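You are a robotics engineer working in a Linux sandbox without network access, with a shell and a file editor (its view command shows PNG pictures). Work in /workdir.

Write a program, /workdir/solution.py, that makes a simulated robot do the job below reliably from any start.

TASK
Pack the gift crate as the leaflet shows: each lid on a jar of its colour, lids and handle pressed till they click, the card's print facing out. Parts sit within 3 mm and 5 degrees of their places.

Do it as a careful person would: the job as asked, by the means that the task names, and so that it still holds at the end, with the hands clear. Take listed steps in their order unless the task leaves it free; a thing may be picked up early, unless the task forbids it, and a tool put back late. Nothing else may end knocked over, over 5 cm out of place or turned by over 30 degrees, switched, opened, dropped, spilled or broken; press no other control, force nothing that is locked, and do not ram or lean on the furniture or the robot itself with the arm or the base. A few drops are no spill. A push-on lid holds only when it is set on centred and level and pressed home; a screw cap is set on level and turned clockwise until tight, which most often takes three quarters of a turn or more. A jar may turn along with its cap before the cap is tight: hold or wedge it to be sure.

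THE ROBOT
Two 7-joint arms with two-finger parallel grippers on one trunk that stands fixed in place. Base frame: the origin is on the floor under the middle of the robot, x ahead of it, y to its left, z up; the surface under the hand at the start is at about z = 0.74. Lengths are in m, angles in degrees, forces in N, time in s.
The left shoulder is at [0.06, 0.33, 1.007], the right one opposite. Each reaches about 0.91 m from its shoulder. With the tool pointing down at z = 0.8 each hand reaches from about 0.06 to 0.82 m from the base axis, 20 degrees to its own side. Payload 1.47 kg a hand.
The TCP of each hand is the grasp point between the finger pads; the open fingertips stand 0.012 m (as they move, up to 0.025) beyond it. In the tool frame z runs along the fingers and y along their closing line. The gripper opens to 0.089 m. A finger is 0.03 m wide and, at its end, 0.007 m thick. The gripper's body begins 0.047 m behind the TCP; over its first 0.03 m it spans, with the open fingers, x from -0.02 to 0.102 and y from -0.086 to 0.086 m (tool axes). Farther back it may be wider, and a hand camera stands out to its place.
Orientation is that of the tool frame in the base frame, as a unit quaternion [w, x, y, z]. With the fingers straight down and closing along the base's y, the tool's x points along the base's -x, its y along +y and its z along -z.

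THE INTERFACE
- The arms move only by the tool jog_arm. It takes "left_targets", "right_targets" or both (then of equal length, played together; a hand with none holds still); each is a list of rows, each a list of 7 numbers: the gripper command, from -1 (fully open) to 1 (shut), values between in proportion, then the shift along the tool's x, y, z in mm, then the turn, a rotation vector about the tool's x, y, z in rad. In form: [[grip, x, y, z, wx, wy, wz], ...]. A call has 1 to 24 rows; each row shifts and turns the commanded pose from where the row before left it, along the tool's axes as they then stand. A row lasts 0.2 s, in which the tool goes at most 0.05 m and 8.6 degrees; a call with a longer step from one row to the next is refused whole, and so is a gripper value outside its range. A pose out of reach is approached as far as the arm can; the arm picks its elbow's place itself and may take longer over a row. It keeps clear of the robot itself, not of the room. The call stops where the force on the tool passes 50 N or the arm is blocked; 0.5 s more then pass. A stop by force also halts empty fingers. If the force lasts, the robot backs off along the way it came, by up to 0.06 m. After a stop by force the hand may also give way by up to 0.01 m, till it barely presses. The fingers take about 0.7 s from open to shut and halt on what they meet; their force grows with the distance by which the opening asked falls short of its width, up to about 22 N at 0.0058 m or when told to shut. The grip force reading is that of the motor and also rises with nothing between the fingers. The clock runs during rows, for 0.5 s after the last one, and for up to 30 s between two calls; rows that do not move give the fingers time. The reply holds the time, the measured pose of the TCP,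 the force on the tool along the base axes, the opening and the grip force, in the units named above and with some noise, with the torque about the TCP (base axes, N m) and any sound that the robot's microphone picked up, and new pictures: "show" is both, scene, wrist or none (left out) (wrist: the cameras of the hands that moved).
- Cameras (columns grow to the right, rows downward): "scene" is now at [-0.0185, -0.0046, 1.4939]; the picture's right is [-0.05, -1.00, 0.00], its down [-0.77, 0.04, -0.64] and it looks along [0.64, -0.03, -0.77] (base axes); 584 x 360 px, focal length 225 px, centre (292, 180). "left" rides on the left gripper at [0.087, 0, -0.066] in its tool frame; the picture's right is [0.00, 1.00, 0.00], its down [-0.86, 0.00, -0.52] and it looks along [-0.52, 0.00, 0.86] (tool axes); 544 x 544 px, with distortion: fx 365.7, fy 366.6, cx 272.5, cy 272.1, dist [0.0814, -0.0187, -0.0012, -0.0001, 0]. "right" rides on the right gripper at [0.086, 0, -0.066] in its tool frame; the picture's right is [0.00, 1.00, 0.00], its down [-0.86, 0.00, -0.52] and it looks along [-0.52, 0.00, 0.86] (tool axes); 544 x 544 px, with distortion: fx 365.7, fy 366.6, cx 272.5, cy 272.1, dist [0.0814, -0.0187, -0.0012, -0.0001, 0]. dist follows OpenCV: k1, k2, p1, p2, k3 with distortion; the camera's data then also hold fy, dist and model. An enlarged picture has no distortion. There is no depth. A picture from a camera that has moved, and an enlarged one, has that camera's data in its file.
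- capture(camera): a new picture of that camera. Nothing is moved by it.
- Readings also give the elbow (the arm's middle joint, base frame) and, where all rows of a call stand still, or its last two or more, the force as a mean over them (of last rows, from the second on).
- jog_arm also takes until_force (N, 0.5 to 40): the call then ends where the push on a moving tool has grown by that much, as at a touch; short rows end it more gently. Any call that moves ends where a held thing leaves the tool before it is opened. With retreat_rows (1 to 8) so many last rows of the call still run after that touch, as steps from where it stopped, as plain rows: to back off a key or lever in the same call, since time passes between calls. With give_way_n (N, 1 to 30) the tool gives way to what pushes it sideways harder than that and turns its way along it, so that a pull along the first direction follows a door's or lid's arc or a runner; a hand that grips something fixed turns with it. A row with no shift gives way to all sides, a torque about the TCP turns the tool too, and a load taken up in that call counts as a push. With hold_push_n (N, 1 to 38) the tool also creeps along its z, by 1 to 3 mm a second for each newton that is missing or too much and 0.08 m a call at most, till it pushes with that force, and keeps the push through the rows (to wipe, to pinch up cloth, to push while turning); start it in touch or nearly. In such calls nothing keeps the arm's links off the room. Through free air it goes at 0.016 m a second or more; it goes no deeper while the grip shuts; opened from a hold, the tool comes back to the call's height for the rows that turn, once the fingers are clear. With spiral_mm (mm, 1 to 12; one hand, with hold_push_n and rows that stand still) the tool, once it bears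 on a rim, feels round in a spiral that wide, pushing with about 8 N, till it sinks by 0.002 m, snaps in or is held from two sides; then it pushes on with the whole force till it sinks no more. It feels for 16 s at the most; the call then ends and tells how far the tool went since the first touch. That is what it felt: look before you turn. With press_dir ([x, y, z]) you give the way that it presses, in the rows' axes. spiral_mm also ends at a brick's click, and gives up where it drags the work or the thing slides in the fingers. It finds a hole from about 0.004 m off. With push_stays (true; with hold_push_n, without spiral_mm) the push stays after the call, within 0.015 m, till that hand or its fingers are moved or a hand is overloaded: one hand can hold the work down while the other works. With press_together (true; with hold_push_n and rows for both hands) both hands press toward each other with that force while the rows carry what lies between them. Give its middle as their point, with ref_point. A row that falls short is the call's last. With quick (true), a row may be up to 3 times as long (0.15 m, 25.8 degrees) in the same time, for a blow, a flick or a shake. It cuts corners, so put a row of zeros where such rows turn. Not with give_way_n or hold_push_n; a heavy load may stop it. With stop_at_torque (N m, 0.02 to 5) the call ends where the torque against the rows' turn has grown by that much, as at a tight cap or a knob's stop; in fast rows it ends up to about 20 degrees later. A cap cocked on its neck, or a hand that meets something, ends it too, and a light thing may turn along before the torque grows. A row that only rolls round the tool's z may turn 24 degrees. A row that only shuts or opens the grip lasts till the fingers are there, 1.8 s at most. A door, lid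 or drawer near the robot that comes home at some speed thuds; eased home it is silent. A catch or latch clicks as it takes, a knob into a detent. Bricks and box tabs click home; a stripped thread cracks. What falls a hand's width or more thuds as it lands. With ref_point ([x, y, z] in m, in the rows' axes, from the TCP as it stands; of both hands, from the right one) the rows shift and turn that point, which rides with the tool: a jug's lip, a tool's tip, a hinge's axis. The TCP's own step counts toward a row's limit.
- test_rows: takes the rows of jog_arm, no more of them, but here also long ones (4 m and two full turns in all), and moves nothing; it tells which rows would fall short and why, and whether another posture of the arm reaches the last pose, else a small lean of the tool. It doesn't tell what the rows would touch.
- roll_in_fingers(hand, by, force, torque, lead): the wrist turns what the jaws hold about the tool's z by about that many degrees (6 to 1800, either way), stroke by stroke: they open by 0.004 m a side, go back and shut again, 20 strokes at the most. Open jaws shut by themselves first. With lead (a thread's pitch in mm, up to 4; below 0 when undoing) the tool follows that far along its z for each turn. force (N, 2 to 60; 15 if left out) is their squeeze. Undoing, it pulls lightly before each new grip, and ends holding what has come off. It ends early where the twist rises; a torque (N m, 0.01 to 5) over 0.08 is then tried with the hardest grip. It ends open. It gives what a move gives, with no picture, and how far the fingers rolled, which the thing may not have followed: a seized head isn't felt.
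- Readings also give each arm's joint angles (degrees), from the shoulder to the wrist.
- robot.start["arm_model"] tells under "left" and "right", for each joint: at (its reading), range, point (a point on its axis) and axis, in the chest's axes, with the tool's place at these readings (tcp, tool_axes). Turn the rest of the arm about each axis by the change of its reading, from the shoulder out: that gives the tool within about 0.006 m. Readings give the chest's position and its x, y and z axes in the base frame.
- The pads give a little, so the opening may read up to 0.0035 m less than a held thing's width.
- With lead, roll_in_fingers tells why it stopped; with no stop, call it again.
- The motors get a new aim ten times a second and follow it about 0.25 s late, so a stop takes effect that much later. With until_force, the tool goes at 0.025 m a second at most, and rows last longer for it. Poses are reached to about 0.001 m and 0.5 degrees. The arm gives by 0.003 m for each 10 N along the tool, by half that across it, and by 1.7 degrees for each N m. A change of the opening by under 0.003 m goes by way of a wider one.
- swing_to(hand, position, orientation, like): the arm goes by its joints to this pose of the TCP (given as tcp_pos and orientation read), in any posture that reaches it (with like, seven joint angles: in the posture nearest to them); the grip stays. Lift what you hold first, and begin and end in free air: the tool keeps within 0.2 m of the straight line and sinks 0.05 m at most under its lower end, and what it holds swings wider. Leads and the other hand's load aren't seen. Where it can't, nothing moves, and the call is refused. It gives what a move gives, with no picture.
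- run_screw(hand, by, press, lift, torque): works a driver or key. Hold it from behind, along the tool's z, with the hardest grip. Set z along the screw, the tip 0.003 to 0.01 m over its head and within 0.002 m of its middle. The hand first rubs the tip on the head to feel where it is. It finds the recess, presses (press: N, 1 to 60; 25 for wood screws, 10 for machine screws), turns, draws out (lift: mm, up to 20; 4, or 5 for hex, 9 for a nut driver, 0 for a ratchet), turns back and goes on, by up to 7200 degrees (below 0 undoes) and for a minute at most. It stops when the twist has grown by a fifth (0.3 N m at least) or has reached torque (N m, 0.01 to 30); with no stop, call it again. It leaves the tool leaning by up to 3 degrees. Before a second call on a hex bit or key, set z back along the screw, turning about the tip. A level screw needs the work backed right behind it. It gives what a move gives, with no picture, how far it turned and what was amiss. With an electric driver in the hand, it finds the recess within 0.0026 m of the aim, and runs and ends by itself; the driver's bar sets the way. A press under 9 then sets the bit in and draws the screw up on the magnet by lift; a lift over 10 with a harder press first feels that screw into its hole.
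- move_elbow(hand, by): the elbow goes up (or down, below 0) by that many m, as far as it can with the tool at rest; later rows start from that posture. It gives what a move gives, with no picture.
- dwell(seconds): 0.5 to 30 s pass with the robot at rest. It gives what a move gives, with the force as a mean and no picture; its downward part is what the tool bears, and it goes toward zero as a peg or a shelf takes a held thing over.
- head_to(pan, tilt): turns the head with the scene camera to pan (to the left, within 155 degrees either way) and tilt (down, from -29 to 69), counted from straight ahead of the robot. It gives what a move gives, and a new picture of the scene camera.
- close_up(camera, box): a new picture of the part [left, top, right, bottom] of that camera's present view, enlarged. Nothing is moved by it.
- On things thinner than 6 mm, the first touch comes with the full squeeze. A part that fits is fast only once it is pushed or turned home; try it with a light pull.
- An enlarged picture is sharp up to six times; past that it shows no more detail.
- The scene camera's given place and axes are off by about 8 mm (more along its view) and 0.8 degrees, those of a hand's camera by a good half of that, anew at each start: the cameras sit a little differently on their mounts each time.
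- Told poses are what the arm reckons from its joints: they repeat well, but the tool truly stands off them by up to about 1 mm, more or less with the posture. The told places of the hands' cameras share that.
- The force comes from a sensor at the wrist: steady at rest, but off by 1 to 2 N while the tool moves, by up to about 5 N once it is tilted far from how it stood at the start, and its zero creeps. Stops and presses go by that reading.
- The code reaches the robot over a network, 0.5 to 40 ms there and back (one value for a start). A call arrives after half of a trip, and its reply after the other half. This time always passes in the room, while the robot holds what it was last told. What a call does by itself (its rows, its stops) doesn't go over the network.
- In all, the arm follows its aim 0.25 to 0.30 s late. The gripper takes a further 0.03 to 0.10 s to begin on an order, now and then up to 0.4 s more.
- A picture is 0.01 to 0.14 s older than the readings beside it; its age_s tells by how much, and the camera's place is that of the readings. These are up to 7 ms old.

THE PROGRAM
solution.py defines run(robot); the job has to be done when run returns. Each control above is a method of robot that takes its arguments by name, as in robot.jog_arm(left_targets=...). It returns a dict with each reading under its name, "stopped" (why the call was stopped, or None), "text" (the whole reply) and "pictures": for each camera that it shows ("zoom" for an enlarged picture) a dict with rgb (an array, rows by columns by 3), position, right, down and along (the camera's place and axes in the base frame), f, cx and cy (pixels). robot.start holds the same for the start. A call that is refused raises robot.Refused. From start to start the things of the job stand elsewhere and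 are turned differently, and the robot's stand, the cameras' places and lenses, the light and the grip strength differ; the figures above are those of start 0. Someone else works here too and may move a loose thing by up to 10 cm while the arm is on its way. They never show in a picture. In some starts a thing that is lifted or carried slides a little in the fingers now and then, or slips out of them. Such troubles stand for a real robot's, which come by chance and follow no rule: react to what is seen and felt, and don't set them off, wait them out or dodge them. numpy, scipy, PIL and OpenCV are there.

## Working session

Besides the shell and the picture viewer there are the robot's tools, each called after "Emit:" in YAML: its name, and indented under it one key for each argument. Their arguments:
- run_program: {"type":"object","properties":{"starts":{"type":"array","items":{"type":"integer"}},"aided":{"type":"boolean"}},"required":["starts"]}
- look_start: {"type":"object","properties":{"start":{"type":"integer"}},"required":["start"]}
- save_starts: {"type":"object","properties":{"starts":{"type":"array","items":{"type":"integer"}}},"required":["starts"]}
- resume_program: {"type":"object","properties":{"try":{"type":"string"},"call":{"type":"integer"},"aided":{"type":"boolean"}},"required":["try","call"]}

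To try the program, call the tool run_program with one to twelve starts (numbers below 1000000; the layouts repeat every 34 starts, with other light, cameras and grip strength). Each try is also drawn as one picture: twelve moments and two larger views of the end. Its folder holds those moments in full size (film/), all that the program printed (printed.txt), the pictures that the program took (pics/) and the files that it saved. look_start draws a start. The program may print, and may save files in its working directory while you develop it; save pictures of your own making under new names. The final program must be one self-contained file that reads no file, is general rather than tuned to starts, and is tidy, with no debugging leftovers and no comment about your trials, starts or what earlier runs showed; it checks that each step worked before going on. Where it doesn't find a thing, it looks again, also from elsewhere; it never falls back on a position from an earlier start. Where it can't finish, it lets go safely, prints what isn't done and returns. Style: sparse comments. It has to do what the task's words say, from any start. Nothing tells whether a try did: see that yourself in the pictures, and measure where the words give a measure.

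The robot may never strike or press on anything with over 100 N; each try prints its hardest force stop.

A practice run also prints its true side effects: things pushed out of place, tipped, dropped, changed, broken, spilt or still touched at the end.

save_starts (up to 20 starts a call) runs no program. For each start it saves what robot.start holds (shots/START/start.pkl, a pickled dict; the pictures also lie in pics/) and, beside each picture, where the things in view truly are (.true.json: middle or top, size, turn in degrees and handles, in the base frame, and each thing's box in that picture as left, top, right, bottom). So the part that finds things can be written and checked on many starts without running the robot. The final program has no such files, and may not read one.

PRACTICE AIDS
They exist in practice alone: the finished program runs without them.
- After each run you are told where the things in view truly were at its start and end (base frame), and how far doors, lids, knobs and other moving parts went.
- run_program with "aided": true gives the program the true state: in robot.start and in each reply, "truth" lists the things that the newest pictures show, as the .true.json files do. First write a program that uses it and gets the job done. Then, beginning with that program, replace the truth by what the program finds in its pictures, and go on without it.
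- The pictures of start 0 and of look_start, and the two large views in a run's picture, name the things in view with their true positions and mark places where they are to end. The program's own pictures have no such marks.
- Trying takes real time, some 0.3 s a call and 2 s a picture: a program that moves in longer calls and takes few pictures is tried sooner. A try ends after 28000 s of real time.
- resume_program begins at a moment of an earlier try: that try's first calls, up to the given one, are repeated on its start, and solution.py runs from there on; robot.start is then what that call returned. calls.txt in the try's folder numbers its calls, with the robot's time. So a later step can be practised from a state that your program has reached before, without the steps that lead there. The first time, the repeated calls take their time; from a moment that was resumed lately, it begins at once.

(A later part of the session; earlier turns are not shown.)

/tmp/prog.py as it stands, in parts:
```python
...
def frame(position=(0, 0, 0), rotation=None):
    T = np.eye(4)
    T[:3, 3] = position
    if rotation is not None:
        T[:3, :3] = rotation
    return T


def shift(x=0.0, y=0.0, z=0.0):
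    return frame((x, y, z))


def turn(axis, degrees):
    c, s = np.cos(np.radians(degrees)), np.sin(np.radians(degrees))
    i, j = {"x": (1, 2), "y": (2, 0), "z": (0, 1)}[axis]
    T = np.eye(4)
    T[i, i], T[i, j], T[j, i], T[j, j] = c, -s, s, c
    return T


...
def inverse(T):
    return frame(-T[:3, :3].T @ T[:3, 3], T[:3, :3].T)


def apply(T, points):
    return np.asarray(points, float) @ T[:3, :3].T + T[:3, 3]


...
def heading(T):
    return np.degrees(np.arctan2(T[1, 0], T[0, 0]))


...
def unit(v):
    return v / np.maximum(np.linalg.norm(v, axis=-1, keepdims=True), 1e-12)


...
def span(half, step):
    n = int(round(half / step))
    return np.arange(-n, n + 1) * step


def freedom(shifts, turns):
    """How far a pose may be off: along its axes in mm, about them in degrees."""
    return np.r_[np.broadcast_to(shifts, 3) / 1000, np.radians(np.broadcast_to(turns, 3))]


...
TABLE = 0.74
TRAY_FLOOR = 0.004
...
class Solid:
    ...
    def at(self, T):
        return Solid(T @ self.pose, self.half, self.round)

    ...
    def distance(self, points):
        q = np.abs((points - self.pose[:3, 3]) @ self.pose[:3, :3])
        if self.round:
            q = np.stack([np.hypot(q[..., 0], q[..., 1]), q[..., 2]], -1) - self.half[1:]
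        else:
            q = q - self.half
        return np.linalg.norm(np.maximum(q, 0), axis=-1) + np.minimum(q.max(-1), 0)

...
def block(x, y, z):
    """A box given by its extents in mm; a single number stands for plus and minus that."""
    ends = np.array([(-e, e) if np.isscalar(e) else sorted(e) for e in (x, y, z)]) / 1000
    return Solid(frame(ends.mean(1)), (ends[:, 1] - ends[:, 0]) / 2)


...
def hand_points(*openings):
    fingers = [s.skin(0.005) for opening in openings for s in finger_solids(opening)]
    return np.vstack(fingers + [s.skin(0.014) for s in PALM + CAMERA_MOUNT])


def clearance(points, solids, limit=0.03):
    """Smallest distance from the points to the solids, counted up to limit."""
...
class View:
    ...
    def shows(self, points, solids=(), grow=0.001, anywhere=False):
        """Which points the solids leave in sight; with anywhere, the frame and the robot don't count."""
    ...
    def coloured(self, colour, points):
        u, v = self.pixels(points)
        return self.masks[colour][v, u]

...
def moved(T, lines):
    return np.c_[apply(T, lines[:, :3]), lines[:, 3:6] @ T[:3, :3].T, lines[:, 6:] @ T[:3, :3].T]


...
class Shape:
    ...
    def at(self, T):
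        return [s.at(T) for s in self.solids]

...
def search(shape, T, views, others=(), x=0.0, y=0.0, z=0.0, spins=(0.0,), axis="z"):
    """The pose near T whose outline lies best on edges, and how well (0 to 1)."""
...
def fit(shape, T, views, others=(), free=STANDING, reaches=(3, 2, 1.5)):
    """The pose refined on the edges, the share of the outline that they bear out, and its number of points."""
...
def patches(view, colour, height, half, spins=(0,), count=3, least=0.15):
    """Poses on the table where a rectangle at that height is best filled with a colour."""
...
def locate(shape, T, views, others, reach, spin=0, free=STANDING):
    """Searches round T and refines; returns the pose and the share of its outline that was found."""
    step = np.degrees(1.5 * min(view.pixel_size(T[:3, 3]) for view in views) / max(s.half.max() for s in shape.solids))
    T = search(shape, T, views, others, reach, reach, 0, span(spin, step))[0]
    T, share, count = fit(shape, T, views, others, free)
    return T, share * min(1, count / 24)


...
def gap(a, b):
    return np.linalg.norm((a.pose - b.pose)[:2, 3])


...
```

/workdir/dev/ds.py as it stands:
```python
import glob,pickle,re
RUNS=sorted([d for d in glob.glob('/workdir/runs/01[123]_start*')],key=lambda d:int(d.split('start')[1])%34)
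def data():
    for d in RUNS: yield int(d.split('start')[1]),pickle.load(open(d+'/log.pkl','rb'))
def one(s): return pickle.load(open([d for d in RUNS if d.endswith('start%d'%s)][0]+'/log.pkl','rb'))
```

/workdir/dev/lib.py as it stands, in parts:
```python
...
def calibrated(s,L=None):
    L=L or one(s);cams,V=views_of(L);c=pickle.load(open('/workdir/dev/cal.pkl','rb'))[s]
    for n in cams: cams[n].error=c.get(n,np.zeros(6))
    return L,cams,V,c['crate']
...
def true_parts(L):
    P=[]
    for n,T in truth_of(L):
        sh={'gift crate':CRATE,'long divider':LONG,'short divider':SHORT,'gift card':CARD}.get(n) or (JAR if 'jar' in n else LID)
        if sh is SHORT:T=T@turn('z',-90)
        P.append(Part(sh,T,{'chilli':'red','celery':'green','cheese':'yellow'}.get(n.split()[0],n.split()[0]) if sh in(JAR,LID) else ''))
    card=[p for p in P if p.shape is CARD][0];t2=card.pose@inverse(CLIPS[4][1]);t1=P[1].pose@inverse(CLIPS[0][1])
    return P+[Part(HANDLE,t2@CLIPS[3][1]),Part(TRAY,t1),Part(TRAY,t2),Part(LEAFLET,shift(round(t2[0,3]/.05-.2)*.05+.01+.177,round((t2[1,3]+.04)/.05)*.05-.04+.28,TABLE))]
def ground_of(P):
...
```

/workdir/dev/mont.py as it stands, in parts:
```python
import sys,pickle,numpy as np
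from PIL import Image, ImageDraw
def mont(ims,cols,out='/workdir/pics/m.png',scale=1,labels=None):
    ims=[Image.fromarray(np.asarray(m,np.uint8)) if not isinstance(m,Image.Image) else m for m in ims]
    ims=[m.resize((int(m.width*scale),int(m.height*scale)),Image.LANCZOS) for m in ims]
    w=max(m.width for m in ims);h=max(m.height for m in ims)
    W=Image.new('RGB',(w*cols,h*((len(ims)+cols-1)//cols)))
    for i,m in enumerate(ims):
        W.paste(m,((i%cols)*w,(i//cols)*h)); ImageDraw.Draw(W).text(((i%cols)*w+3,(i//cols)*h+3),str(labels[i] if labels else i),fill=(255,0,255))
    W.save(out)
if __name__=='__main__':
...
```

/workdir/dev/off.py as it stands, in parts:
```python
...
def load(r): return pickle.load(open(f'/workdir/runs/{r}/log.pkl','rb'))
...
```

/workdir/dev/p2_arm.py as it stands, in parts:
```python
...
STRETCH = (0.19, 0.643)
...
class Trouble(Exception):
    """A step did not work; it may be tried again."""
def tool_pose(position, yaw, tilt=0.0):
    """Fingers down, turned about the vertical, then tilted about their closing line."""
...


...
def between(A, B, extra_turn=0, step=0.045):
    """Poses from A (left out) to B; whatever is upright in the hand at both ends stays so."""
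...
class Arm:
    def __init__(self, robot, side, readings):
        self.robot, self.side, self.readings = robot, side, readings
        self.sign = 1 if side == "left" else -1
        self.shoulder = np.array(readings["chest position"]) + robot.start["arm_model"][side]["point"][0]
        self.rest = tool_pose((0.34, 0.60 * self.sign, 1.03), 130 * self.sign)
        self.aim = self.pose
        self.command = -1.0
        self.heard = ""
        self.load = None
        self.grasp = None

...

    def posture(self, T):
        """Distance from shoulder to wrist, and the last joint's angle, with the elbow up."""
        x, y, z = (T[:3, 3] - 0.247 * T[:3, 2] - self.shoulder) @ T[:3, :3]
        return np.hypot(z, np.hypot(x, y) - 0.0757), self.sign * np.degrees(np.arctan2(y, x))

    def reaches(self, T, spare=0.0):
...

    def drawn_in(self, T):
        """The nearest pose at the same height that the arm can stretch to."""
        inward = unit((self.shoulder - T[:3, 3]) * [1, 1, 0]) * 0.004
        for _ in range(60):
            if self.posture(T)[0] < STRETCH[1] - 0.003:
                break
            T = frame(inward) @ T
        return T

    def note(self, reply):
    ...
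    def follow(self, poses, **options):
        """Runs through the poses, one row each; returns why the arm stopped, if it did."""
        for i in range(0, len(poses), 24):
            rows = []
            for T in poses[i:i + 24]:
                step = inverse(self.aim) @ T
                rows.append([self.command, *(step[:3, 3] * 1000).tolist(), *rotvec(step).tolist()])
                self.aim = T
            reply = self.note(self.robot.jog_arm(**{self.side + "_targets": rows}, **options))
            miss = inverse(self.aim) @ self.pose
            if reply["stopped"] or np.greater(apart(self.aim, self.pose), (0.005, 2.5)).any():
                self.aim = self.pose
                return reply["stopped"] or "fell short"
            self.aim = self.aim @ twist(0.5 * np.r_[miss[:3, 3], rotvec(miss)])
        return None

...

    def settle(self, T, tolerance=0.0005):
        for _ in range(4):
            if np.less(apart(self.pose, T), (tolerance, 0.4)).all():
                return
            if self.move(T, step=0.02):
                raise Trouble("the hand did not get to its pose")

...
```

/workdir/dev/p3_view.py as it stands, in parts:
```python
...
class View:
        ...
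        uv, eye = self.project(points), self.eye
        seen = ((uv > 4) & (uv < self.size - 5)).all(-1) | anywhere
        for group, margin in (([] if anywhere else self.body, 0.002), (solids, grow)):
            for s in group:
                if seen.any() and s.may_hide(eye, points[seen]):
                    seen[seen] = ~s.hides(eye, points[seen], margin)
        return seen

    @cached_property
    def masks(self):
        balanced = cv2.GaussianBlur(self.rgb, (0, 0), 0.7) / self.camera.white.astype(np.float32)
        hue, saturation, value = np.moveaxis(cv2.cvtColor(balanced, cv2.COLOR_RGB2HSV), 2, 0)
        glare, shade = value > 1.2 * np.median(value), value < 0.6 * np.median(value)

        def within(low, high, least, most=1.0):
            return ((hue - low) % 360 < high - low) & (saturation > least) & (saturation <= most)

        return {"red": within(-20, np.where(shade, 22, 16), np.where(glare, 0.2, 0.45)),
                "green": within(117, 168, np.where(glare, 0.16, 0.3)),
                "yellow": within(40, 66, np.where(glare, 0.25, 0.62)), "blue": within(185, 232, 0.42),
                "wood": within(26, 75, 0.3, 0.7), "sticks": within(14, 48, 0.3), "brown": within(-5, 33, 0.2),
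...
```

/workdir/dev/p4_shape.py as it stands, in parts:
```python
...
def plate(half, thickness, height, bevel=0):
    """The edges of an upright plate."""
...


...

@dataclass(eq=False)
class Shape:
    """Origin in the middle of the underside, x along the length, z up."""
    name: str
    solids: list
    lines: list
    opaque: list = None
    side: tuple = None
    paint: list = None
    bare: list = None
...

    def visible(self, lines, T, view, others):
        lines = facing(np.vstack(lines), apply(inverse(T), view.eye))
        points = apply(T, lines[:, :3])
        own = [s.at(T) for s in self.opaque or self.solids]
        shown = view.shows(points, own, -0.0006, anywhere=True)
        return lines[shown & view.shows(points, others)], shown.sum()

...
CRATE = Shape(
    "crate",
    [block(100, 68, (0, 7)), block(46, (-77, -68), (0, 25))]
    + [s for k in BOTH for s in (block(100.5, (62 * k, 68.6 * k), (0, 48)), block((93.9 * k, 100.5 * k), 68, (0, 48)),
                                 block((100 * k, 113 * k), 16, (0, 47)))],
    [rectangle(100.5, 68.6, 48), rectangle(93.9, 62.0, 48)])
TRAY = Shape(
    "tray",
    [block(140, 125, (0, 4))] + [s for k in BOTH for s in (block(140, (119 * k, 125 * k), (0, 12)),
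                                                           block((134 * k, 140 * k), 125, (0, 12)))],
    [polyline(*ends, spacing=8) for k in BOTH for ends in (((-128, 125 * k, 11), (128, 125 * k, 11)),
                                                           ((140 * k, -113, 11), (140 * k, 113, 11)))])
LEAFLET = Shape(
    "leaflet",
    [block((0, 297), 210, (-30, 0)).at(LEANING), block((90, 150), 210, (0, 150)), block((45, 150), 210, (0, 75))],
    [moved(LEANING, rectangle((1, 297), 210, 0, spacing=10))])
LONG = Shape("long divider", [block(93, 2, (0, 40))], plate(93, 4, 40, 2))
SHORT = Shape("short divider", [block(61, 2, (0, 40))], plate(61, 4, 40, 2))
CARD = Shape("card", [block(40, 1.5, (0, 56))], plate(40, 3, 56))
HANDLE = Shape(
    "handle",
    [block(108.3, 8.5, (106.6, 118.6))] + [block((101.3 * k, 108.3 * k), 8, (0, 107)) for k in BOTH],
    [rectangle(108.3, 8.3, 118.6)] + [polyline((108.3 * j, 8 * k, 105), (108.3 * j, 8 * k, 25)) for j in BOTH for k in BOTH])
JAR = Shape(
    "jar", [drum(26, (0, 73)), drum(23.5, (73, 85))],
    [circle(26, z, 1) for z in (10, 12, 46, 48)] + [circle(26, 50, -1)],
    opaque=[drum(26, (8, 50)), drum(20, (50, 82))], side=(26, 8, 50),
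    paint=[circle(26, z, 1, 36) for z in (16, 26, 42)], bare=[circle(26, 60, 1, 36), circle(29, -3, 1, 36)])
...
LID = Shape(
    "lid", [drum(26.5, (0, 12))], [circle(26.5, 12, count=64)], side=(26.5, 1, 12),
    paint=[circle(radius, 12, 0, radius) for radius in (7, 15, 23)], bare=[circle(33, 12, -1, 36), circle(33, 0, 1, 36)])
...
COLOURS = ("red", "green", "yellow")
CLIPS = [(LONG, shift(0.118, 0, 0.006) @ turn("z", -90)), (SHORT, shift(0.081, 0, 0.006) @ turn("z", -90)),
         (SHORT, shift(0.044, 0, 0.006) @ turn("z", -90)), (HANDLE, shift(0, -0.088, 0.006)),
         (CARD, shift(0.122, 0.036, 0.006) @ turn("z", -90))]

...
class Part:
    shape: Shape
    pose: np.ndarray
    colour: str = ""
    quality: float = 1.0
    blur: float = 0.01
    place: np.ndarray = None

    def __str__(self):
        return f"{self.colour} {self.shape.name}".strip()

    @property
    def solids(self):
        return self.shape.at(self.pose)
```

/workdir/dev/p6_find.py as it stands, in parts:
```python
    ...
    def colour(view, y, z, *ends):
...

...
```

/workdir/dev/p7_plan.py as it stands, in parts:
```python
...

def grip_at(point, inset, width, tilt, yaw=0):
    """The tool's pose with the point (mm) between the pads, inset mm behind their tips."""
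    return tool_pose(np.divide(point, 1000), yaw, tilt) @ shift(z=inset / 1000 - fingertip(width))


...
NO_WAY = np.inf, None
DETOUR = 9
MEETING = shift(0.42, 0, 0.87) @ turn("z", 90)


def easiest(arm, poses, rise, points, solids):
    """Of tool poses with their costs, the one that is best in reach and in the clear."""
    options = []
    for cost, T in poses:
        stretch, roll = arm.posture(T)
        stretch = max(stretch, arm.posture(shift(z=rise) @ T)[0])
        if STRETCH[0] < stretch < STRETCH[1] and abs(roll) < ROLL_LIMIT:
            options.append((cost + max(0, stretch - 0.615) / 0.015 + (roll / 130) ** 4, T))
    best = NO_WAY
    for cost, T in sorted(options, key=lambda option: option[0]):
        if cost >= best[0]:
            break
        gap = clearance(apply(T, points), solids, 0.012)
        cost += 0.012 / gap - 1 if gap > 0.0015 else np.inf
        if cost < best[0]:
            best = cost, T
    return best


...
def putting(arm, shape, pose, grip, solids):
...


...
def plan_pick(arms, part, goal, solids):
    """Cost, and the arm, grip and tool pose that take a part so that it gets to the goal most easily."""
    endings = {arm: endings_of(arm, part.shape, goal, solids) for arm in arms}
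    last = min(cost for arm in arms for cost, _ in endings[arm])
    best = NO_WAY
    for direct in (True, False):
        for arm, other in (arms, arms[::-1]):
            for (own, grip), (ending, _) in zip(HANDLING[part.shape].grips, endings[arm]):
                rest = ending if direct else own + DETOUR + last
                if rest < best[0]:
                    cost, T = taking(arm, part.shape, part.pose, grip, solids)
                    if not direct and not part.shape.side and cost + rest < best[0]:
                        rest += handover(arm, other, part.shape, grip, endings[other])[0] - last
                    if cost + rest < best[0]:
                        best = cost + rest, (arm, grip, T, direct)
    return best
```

```bash
cd /workdir/dev; python - <<'E'
s=open('p2_arm.py').read()
s=s.replace('''        self.rest = tool_pose((0.34, 0.60 * self.sign, 1.03), 130 * self.sign)
''','''        self.rest = tool_pose((0.34, 0.60 * self.sign, 1.03), 130 * self.sign)
        self.camera = None
''')
s=s.replace('''    def posture(self, T):''','''    @property
    def points(self):
        """The skin of the hand and of its load, in the tool's axes."""
        points = hand_points(round(self.opening, 3))
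        return np.vstack([points, apply(self.grasp, self.load.shape.skin)]) if self.load else points

    def posture(self, T):''')
s=s.replace('''        inward = unit((self.shoulder - T[:3, 3]) * [1, 1, 0]) * 0.004
        for _ in range(60):
            if self.posture(T)[0] < STRETCH[1] - 0.003:
                break
            T = frame(inward) @ T
        return T
''','''        inward = unit((self.shoulder - T[:3, 3]) * [1, 1, 0])
        for _ in range(6):
            T = frame(inward * max(0, self.posture(T)[0] - STRETCH[1])) @ T
        return T
''')
s=s.replace('''        """Runs through the poses, one row each; returns why the arm stopped, if it did."""
''','''        """Runs through the poses; returns why the arm stopped, if it did."""
        poses = [T for A, B in zip([self.aim] + poses, poses) for T in between(A, B, step=0.049)]
''')
s=s.replace('''    def settle(self''','''    def column(self, T, step):
        """Poses straight up or down to T, bent inward only where the arm is too short."""
        heights = self.aim[2, 3] - T[2, 3]
        base = T if heights > 0 else shift(z=-heights) @ self.aim
        return [self.drawn_in(shift(z=h) @ base) for h in np.linspace(heights, 0, int(abs(heights) / step) + 2)[1:]]

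    def settle(self''')
open('p2_arm.py','w').write(s)
s=open('p4_shape.py').read()
s=s.replace('''    def visible(self''','''    @cached_property
    def skin(self):
        return np.vstack([s.skin(0.008) for s in self.solids])

    def visible(self''')
s=s.replace('''LONG = Shape("long divider", [block(93, 2, (0, 40))], plate(93, 4, 40, 2))''','''WALL = Shape("wall", [block((190, 300), 1500, (0, 800))], [])
LONG = Shape("long divider", [block(93, 2, (0, 40))], plate(93, 4, 40, 2))''')
open('p4_shape.py','w').write(s)
s=open('p7_plan.py').read()
s=s.replace('''    options = []
    for cost, T in poses:''','''    options, now = [], arm.posture(arm.aim)[1]
    for cost, T in poses:''').replace("(roll / 130) ** 4, T))","(roll / 130) ** 4 + abs(roll - now) / 300, T))")
s=s.replace("best = cost + rest, (arm, grip, T, direct)","best = cost + rest, Pick(arm, grip, T, direct)")
s=s.replace('''def grip_at(''','''@dataclass
class Pick:
    arm: Arm
    grip: np.ndarray
    pose: np.ndarray
    direct: bool


def grip_at(''')
s=s.replace('''"""Cost, and the arm, grip and tool pose that take a part so that it gets to the goal most easily."""''','''"""The way to take a part that gets it to the goal most easily, with its cost."""''')
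s=s.replace('''DETOUR = 9
''','''DETOUR = 9
CRUISE = TABLE + 0.112
''')
s+='''

def plan_stopover(arms, arm, goal, solids):
    """A free spot on the table where the load can be put down and from where it goes straight to the goal."""
    shape, grip = arm.load.shape, inverse(arm.grasp)
    spots = np.stack(np.meshgrid(np.arange(0.31, 0.62, 0.02), np.arange(-0.4, 0.36, 0.02), [TABLE]), -1).reshape(-1, 3)
    room = np.min([s.distance(spots + [0, 0, 0.01]) for s in solids], axis=0)
    merit = np.minimum(room, 0.09) - 0.1 * np.linalg.norm(spots - (goal[:3, 3] + arm.shoulder) / 2, axis=1)
    for i in np.argsort(-merit)[:60:3]:
        if room[i] > 0.045 and putting(arm, shape, frame(spots[i]), grip, solids)[0] < 3:
            onward = plan_pick(arms, Part(shape, frame(spots[i])), goal, solids)[1]
            if onward and onward.direct:
                return frame(spots[i])
    raise Trouble(f"there is no room to put the {arm.load} down")


def hover(arm, T, solids):
    """The lowest pose over T from which the hand can travel."""
    points = arm.points
    for lift in max(0, CRUISE - apply(T, points)[:, 2].min()) + np.arange(0, 0.2, 0.015):
        pose = arm.drawn_in(shift(z=lift) @ T)
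        if clearance(apply(pose, points), solids) > 0.012:
            return pose
    raise Trouble("there is no room for the hand")


def route(arm, goal, solids):
    """Poses up, across and down to the goal; the wrist turns the way round that its last joint allows."""
    def across(a, b, extra, step):
        return [arm.drawn_in(T) for T in between(a, b, extra, step)]

    def jump(extra):
        return np.abs(np.diff([arm.posture(T)[1] for T in [arm.aim] + across(arm.aim, goal, extra, 0.045)])).max()

    extra, points = min((0, 360, -360), key=lambda extra: (jump(extra) > 90, abs(extra))), arm.points
    for floor in min(arm.aim[2, 3], goal[2, 3]) + np.arange(0, 0.25, 0.02):
        a, b = (arm.drawn_in(shift(z=max(0, floor - T[2, 3])) @ T) for T in (arm.aim, goal))
        if all(clearance(apply(T, points), solids, 0.011) > 0.01 for T in across(a, b, extra, 0.015)[1:]):
            return between(arm.aim, a) + across(a, b, extra, 0.045) + between(b, goal)
    raise Trouble("there is no free way for the hand")


def viewpoint(arm, target, roll, distance, solids):
    """A tool pose from which the hand's camera looks at the target; with roll 0 it is on the far side."""
    x, y, _ = target - arm.shoulder
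    yaw = np.degrees(np.arctan2(y, x)) + arm.sign * (180 - roll)
    back = shift(z=-distance) @ inverse(arm.camera.mount)
    poses = [tool_pose(target, yaw, tilt) @ frame(rotation=arm.camera.mount[:3, :3]) @ back for tilt in (0, 10, -10, 20, 30, 40)]
    free = [T for T in poses if arm.reaches(T, 0.01) and clearance(apply(T, arm.points), solids) > 0.02]
    return hover(arm, (free or poses)[0], solids)
'''
open('p7_plan.py','w').write(s)
E
cat > p8_bench.py <<'E'


# ---------------------------------------------------------------- what is known of the table

def level(T, z=TABLE):
    return shift(T[0, 3], T[1, 3], z) @ turn("z", heading(T))


class Bench:
    """The things on the table. A part in the crate has a place there and moves with it."""

    def __init__(self):
        self.crate = None
        self.furniture, self.trays, self.parts = [], [], []

    def solids(self, *without):
        things = [self.crate, *self.furniture, *self.trays, *self.parts]
        return [s for thing in things if thing not in without for s in thing.solids]

    def screens(self, *without):
        """The solids that can hide something."""
        return self.solids(*without, *self.trays, *self.furniture[1:])

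    def ground(self, T):
        on_tray = any((np.abs(apply(inverse(t.pose), T[:3, 3])[:2]) < t.shape.solids[0].half[:2]).all() for t in self.trays)
        return level(T, TABLE + TRAY_FLOOR * on_tray)

    def loose(self, *shapes):
        return [p for p in self.parts if p.place is None and p.shape in shapes]

    def move_crate(self, pose):
        self.crate.pose = pose
        for part in self.parts:
            if part.place is not None:
                part.pose = pose @ part.place

    def find_crate(self, view):
        """Finds the crate anywhere in a picture from the head, up to half a turn."""
        guesses = patches(view, "wood", 0.03, (0.105, 0.073), range(0, 180, 6), 2)
        found = [locate(CRATE, T, [view], (), 0.02, 8, freedom((10, 10, 8), (0.5, 0.5, 10))) for T in guesses]
        T, share = max(found, key=lambda f: f[1], default=(None, 0))
        if share < 0.6:
            raise Trouble("the crate was not found")
        self.crate = Part(CRATE, level(T))

    def find_furniture(self, view):
        T = fit(LEAFLET, search(LEAFLET, shift(0.82, -0.05, TABLE), [view], (), 0.12, 0.25, 0, span(4, 2))[0], [view])[0]
        self.furniture = [Part(LEAFLET, T), Part(WALL, frame(T[:3, 3]))]
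        guesses = patches(view, "blue", 0.008, (0.14, 0.125), range(-45, 46, 5), 3)
        found = sorted((locate(TRAY, T, [view], (), 0.008, 5) for T in guesses), key=lambda f: -f[1])[:2]
        if len(found) < 2 or found[1][1] < 0.3:
            raise Trouble("the trays were not found")
        self.trays = [Part(TRAY, T) for T, _ in sorted(found, key=lambda f: -f[0][1, 3])]

    def find_clipped(self, tray, clips, view=None):
        """Puts the parts that stand in a tray's clips on the list; with a view, those that it bears out."""
        expected = [Part(shape, tray.pose @ T) for shape, T in clips]
        self.parts = [p for p in self.parts if p not in self.loose(*(shape for shape, _ in clips))]
        if view:
            others = self.screens() + [s for p in expected for s in p.solids]
            tray.pose = locate(TRAY, tray.pose, [view], others, 0.015, 2)[0]
            expected = [Part(shape, tray.pose @ T) for shape, T in clips]
            expected = [p for p in expected if stands_there(p, view)]
        self.parts += expected

    def keep(self, sightings):
        """Makes the likeliest sightings the list of loose jars and lids: two of a kind, with those in the crate."""
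        self.parts = [p for p in self.parts if p not in self.loose(JAR, LID)]
        for part in sorted(sightings, key=lambda p: -p.quality):
            if self.count(part.shape, part.colour) < 2 and all(gap(part, p) > 0.045 for p in self.loose(JAR, LID)):
                same = [p for p in sightings if str(p) == str(part) and gap(part, p) < 0.025]
                self.parts.append(min(same, key=lambda p: p.blur / p.quality))

    def count(self, shape, colour=""):
        return sum(p.shape is shape and p.colour == colour for p in self.parts)

    def complete(self):
        return all(self.count(shape, colour) == 2 for shape in (JAR, LID) for colour in COLOURS)
E
python - <<'E'
s=open('/workdir/dev/p4_shape.py').read()
s=s.replace('''CLIPS = [(LONG, shift(0.118, 0, 0.006) @ turn("z", -90)), (SHORT, shift(0.081, 0, 0.006) @ turn("z", -90)),
         (SHORT, shift(0.044, 0, 0.006) @ turn("z", -90)), (HANDLE, shift(0, -0.088, 0.006)),
         (CARD, shift(0.122, 0.036, 0.006) @ turn("z", -90))]''','''ACROSS = turn("z", -90)
CLIPS = ([(LONG, shift(0.118, 0, 0.006) @ ACROSS), (SHORT, shift(0.081, 0, 0.006) @ ACROSS),
          (SHORT, shift(0.044, 0, 0.006) @ ACROSS)],
         [(HANDLE, shift(0, -0.088, 0.006)), (CARD, shift(0.122, 0.036, 0.006) @ ACROSS)])''')
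open('/workdir/dev/p4_shape.py','w').write(s)
s=open('/workdir/dev/lib.py').read()
s=s.replace("CLIPS[4][1]","CLIPS[1][1][1]").replace("CLIPS[0][1])","CLIPS[0][0][1])").replace("CLIPS[3][1]","CLIPS[1][0][1]")
open('/workdir/dev/lib.py','w').write(s)
E
cat > t2.py <<'E'
from lib import *
for s,L in data():
    L,cams,V,C=calibrated(s,L);P=true_parts(L);B=Bench();B.crate=P[0];B.find_furniture(V[0]);out=[]
    for tray,clips,v,tt in zip(B.trays,CLIPS,(V[16],V[10]),(P[-3],P[-2])):
        d0=(inverse(tt.pose)@tray.pose)[:2,3]*1e3
        exp=[Part(sh,tray.pose@T) for sh,T in clips]
        tray.pose,q=locate(TRAY,tray.pose,[v],[x for p in exp for x in p.solids],.015,2)
        d=inverse(tt.pose)@tray.pose
        exp=[Part(sh,tray.pose@T) for sh,T in clips]
        r=[]
        for p in exp:
            o=[x for e in exp if e is not p for x in e.solids]
            T,q1=locate(p.shape,p.pose,[v],o,.003,0,freedom((2,2,.1),(.02,.02,2)));T2,q2=locate(p.shape,p.pose@shift(0,.018),[v],o,.003,0,freedom((2,2,.1),(.02,.02,2)))
            r.append(f'{q1:.2f}/{q2:.2f}')
        out.append(f'{d0.round()} {q:.2f} {(d[:2,3]*1e3).round(1)} {heading(d):.1f} '+' '.join(r))
    print(s,' | '.join(out))
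E
python t2.py
```

```text
0 [-3.  1.] 0.65 [-3.9  1.7] 1.0 0.97/0.74 0.96/0.61 0.98/0.50 | [-3.  4.] 0.79 [-1.5 -1.9] 1.3 0.69/0.42 0.99/0.56
1 [-5. -0.] 0.86 [-2.9 -0.7] 0.4 0.94/0.71 0.95/0.60 1.00/0.53 | [-3. -1.] 0.96 [ 0.2 -0.4] 0.1 0.84/0.61 0.98/0.81
2 [-4.  1.] 0.88 [0.1 1. ] 0.1 0.81/0.79 0.88/0.40 0.97/0.63 | [-4.  3.] 0.89 [-0.1  0.3] 0.3 0.90/0.50 0.99/0.56
3 [-3.  1.] 0.65 [-4.5  2.4] -0.0 0.95/0.65 0.97/0.50 0.97/0.57 | [-3.  3.] 0.78 [1.7 1. ] 0.1 0.68/0.53 0.85/0.71
4 [-3.  1.] 0.71 [-3.   3.6] -0.0 0.96/0.65 1.00/0.57 0.95/0.49 | [-3.  2.] 0.89 [4.5 2.3] 0.1 0.66/0.54 0.99/0.60
5 [-4.  1.] 0.87 [0.3 2.6] 0.0 0.95/0.76 0.96/0.58 0.86/0.65 | [-3.  3.] 0.83 [0.4 1. ] 0.1 0.66/0.50 0.98/0.50
6 [-4.  2.] 0.87 [-0.6  1.3] 0.1 0.97/0.63 0.97/0.55 0.98/0.39 | [-5.  3.] 0.85 [-3.8  2.6] 0.2 0.73/0.54 0.85/0.56
7 [-3.  2.] 0.64 [-1.8 -0.1] 0.4 0.95/0.48 0.95/0.61 0.97/0.45 | [-3.  3.] 0.81 [-1.  -0.2] 0.2 0.66/0.42 0.86/0.50
8 [-3.  0.] 0.89 [0.3 5.1] 0.1 0.96/0.65 0.82/0.45 0.77/0.57 | [-3.  2.] 0.65 [-2.5  0.7] 0.7 0.71/0.58 0.97/0.54
9 [-2. 17.] 0.64 [0.5 1.2] 0.1 0.94/0.74 0.96/0.53 0.98/0.63 | [-0.  1.] 0.82 [-0.4  0.6] 0.5 0.71/0.46 0.86/0.46
44 [-3. -1.] 0.65 [-3.6  1. ] 0.3 0.86/0.67 0.91/0.51 0.84/0.41 | [-2.  3.] 0.90 [-2.4  2.5] 0.2 0.71/0.55 1.00/0.41
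45 [-3.  1.] 0.85 [0.9 1.2] 0.4 0.95/0.57 0.97/0.55 0.98/0.72 | [-3.  3.] 0.76 [0.2 0.5] 0.2 0.80/0.56 0.89/0.52
46 [-3.  0.] 0.75 [-2.8 -1. ] 0.5 0.92/0.69 0.91/0.63 0.96/0.51 | [-3.  2.] 0.73 [-0.8 -2.2] 1.3 0.96/0.53 0.92/0.60
47 [-2.  0.] 0.64 [-3.6  1.7] 0.0 0.97/0.55 0.97/0.50 0.98/0.50 | [-2.  2.] 0.83 [-2.1  1.1] 0.6 0.74/0.51 0.97/0.58
14 [-4.  2.] 0.72 [-6.8  1.8] -0.1 0.93/0.66 0.95/0.47 0.99/0.57 | [-3.  2.] 0.91 [-0.2  0.3] 0.5 0.81/0.51 0.91/0.68
49 [-4.  2.] 0.73 [-0.8  2.8] -0.1 0.94/0.63 1.00/0.64 0.87/0.47 | [-3.  4.] 0.89 [1.4 4.6] -0.0 0.66/0.54 0.96/0.50
50 [  4. -10.] 0.66 [-1.4  1.7] 0.5 0.91/0.50 0.98/0.49 0.94/0.49 | [ 3. 12.] 0.49 [-4.3  1.8] -0.5 0.80/0.54 0.92/0.53
51 [-4.  1.] 0.79 [-2.9 -0.7] 0.0 0.94/0.71 0.93/0.43 0.95/0.64 | [-5.  3.] 0.96 [-0.6  1.9] -0.1 0.85/0.49 0.93/0.60
52 [-4.  2.] 0.75 [-3.   1.7] -0.3 0.92/0.68 0.93/0.51 0.98/0.56 | [-3.  2.] 0.79 [-1.2  0.2] 0.7 0.90/0.48 0.94/0.61
53 [-1. 11.] 0.67 [-3.5 -0. ] 0.7 0.94/0.67 0.95/0.62 0.99/0.67 | [-0. -3.] 0.99 [2.1 3. ] -0.5 0.79/0.47 0.98/0.81
```

```bash
cd /workdir/dev; python - <<'E'
s=open('p8_bench.py').read()
a=s.index('    def find_clipped');b=s.index('    def keep')
s=s[:a]+'''    def find_clipped(self, tray, clips, view=None):
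        """Lists the parts that stand in a tray's clips; with a view, only those that it bears out."""
        self.parts = [p for p in self.parts if p not in self.loose(*(shape for shape, _ in clips))]
        if view:
            solids, lines = [s for shape, T in clips for s in shape.at(T)], [moved(T, np.vstack(shape.lines)) for shape, T in clips]
            tray.pose = locate(Shape("clipped parts", solids, lines), tray.pose, [view], self.screens(), 0.02, 2)[0]
        parts = [Part(shape, tray.pose @ T) for shape, T in clips]
        self.parts += [p for p in parts if not view or brownness(p.shape, p.pose, view) > 0.5]

'''+s[b:]
open('p8_bench.py','w').write(s)
open('p6_find.py','a').write('''

def brownness(shape, T, view):
    """How much of the top edge of a wooden part shows its colour."""
    top = shape.solids[0]
    points = apply(T @ top.pose, np.linspace([-0.9, 0, 1], [0.9, 0, 1], 40) * top.half)
    points = points[view.shows(points)]
    return (view.coloured("brown", points) | view.coloured("wood", points)).mean() if len(points) > 4 else 0
''')
E
cat > t2.py <<'E'
from lib import *
for s,L in data():
    L,cams,V,C=calibrated(s,L);P=true_parts(L);B=Bench();B.crate=P[0];B.find_furniture(V[0]);out=[]
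    for tray,clips,v,tt in zip(B.trays,CLIPS,(V[16],V[10]),(P[-3],P[-2])):
        B.find_clipped(tray,clips,v)
        d=inverse(tt.pose)@tray.pose
        r=[f'{brownness(sh,tray.pose@T,v):.2f}/{brownness(sh,tray.pose@T@shift(0,-.018),v):.2f}' for sh,T in clips]
        out.append(f'{(d[:2,3]*1e3).round(1)} {heading(d):.1f} '+' '.join(r))
    print(s,' | '.join(out))
E
python t2.py
```

```text
0 [-1.5  1. ] 0.2 0.93/0.00 0.97/0.05 0.95/0.00 | [-0.  -0.6] -0.2 0.32/0.00 0.97/0.00
1 [-0.2 -1.1] 0.3 0.95/0.00 1.00/0.00 0.97/0.00 | [ 0.1 -0.7] 0.2 0.58/0.00 1.00/0.00
2 [-0.3  0.4] -0.0 1.00/0.00 1.00/0.00 0.95/0.00 | [-0.1 -0.3] 0.2 0.42/0.16 0.95/0.38
3 [-1.3  0.7] -0.0 0.93/0.00 1.00/0.35 1.00/0.17 | [ 0.  -0.2] 0.1 0.30/0.00 1.00/0.00
4 [0.2 0.7] 0.0 0.95/0.00 1.00/0.00 1.00/0.00 | [-1.1 -0.5] 0.1 1.00/0.10 1.00/0.00
5 [0.1 0.4] 0.0 1.00/0.00 1.00/0.00 1.00/0.00 | [ 0.  -0.3] 0.2 1.00/0.00 0.95/0.00
6 [-0.2  0. ] 0.1 0.90/0.00 1.00/0.05 1.00/0.00 | [-2.1  1.1] 0.2 0.35/0.00 1.00/0.33
7 [ 1.  -0.7] 0.0 0.93/0.00 1.00/0.15 1.00/0.00 | [ 0.2 -1.1] 0.1 0.30/0.00 1.00/0.00
8 [0.  2.3] 0.2 0.92/0.00 1.00/0.00 0.75/0.05 | [-0.5 -0.5] -0.0 1.00/0.00 1.00/0.00
9 [ 0.3 -0.2] 0.3 0.93/0.00 1.00/0.38 0.97/0.00 | [ 0.3 -0.3] 0.3 0.39/0.00 0.90/0.00
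44 [-0.3 -1.8] 0.3 0.97/0.00 1.00/0.47 1.00/0.17 | [ 0.7 -0.5] 0.3 1.00/0.03 1.00/0.35
45 [0.6 0.4] 0.0 0.93/0.00 1.00/0.17 1.00/0.00 | [-0.1 -0.1] -0.0 0.30/0.00 1.00/0.00
46 [-0.  -1.6] 0.4 0.97/0.00 1.00/0.00 1.00/0.00 | [ 0.4 -0.7] 0.2 0.42/0.00 0.97/0.00
47 [-0.5  0.2] 0.1 0.95/0.00 1.00/0.00 0.97/0.00 | [-0.6 -0.2] 0.1 0.29/0.00 1.00/0.00
14 [-3.6  1.9] 0.1 0.95/0.00 1.00/0.00 0.95/0.00 | [-0.1 -0.3] 0.7 0.47/0.00 1.00/0.00
49 [0.5 0.2] -0.2 0.93/0.00 1.00/0.03 1.00/0.07 | [-0.3  1.9] 0.2 1.00/0.05 1.00/0.00
50 [ 0.2 -0.7] 0.4 1.00/0.00 1.00/0.00 1.00/0.00 | [-1.9  0.7] 0.2 1.00/0.00 0.60/0.00
51 [-0.2 -1.5] -0.0 1.00/0.00 1.00/0.00 1.00/0.00 | [-0.5 -0.2] 0.2 0.45/0.00 1.00/0.00
52 [-0.2  1. ] -0.4 0.97/0.00 1.00/0.00 1.00/0.10 | [-0.4  0. ] 0.3 0.42/0.08 1.00/0.00
53 [-0.9  0.7] 0.1 0.97/0.00 1.00/0.00 1.00/0.15 | [1.6 1.7] -0.5 0.47/0.00 1.00/0.00
```

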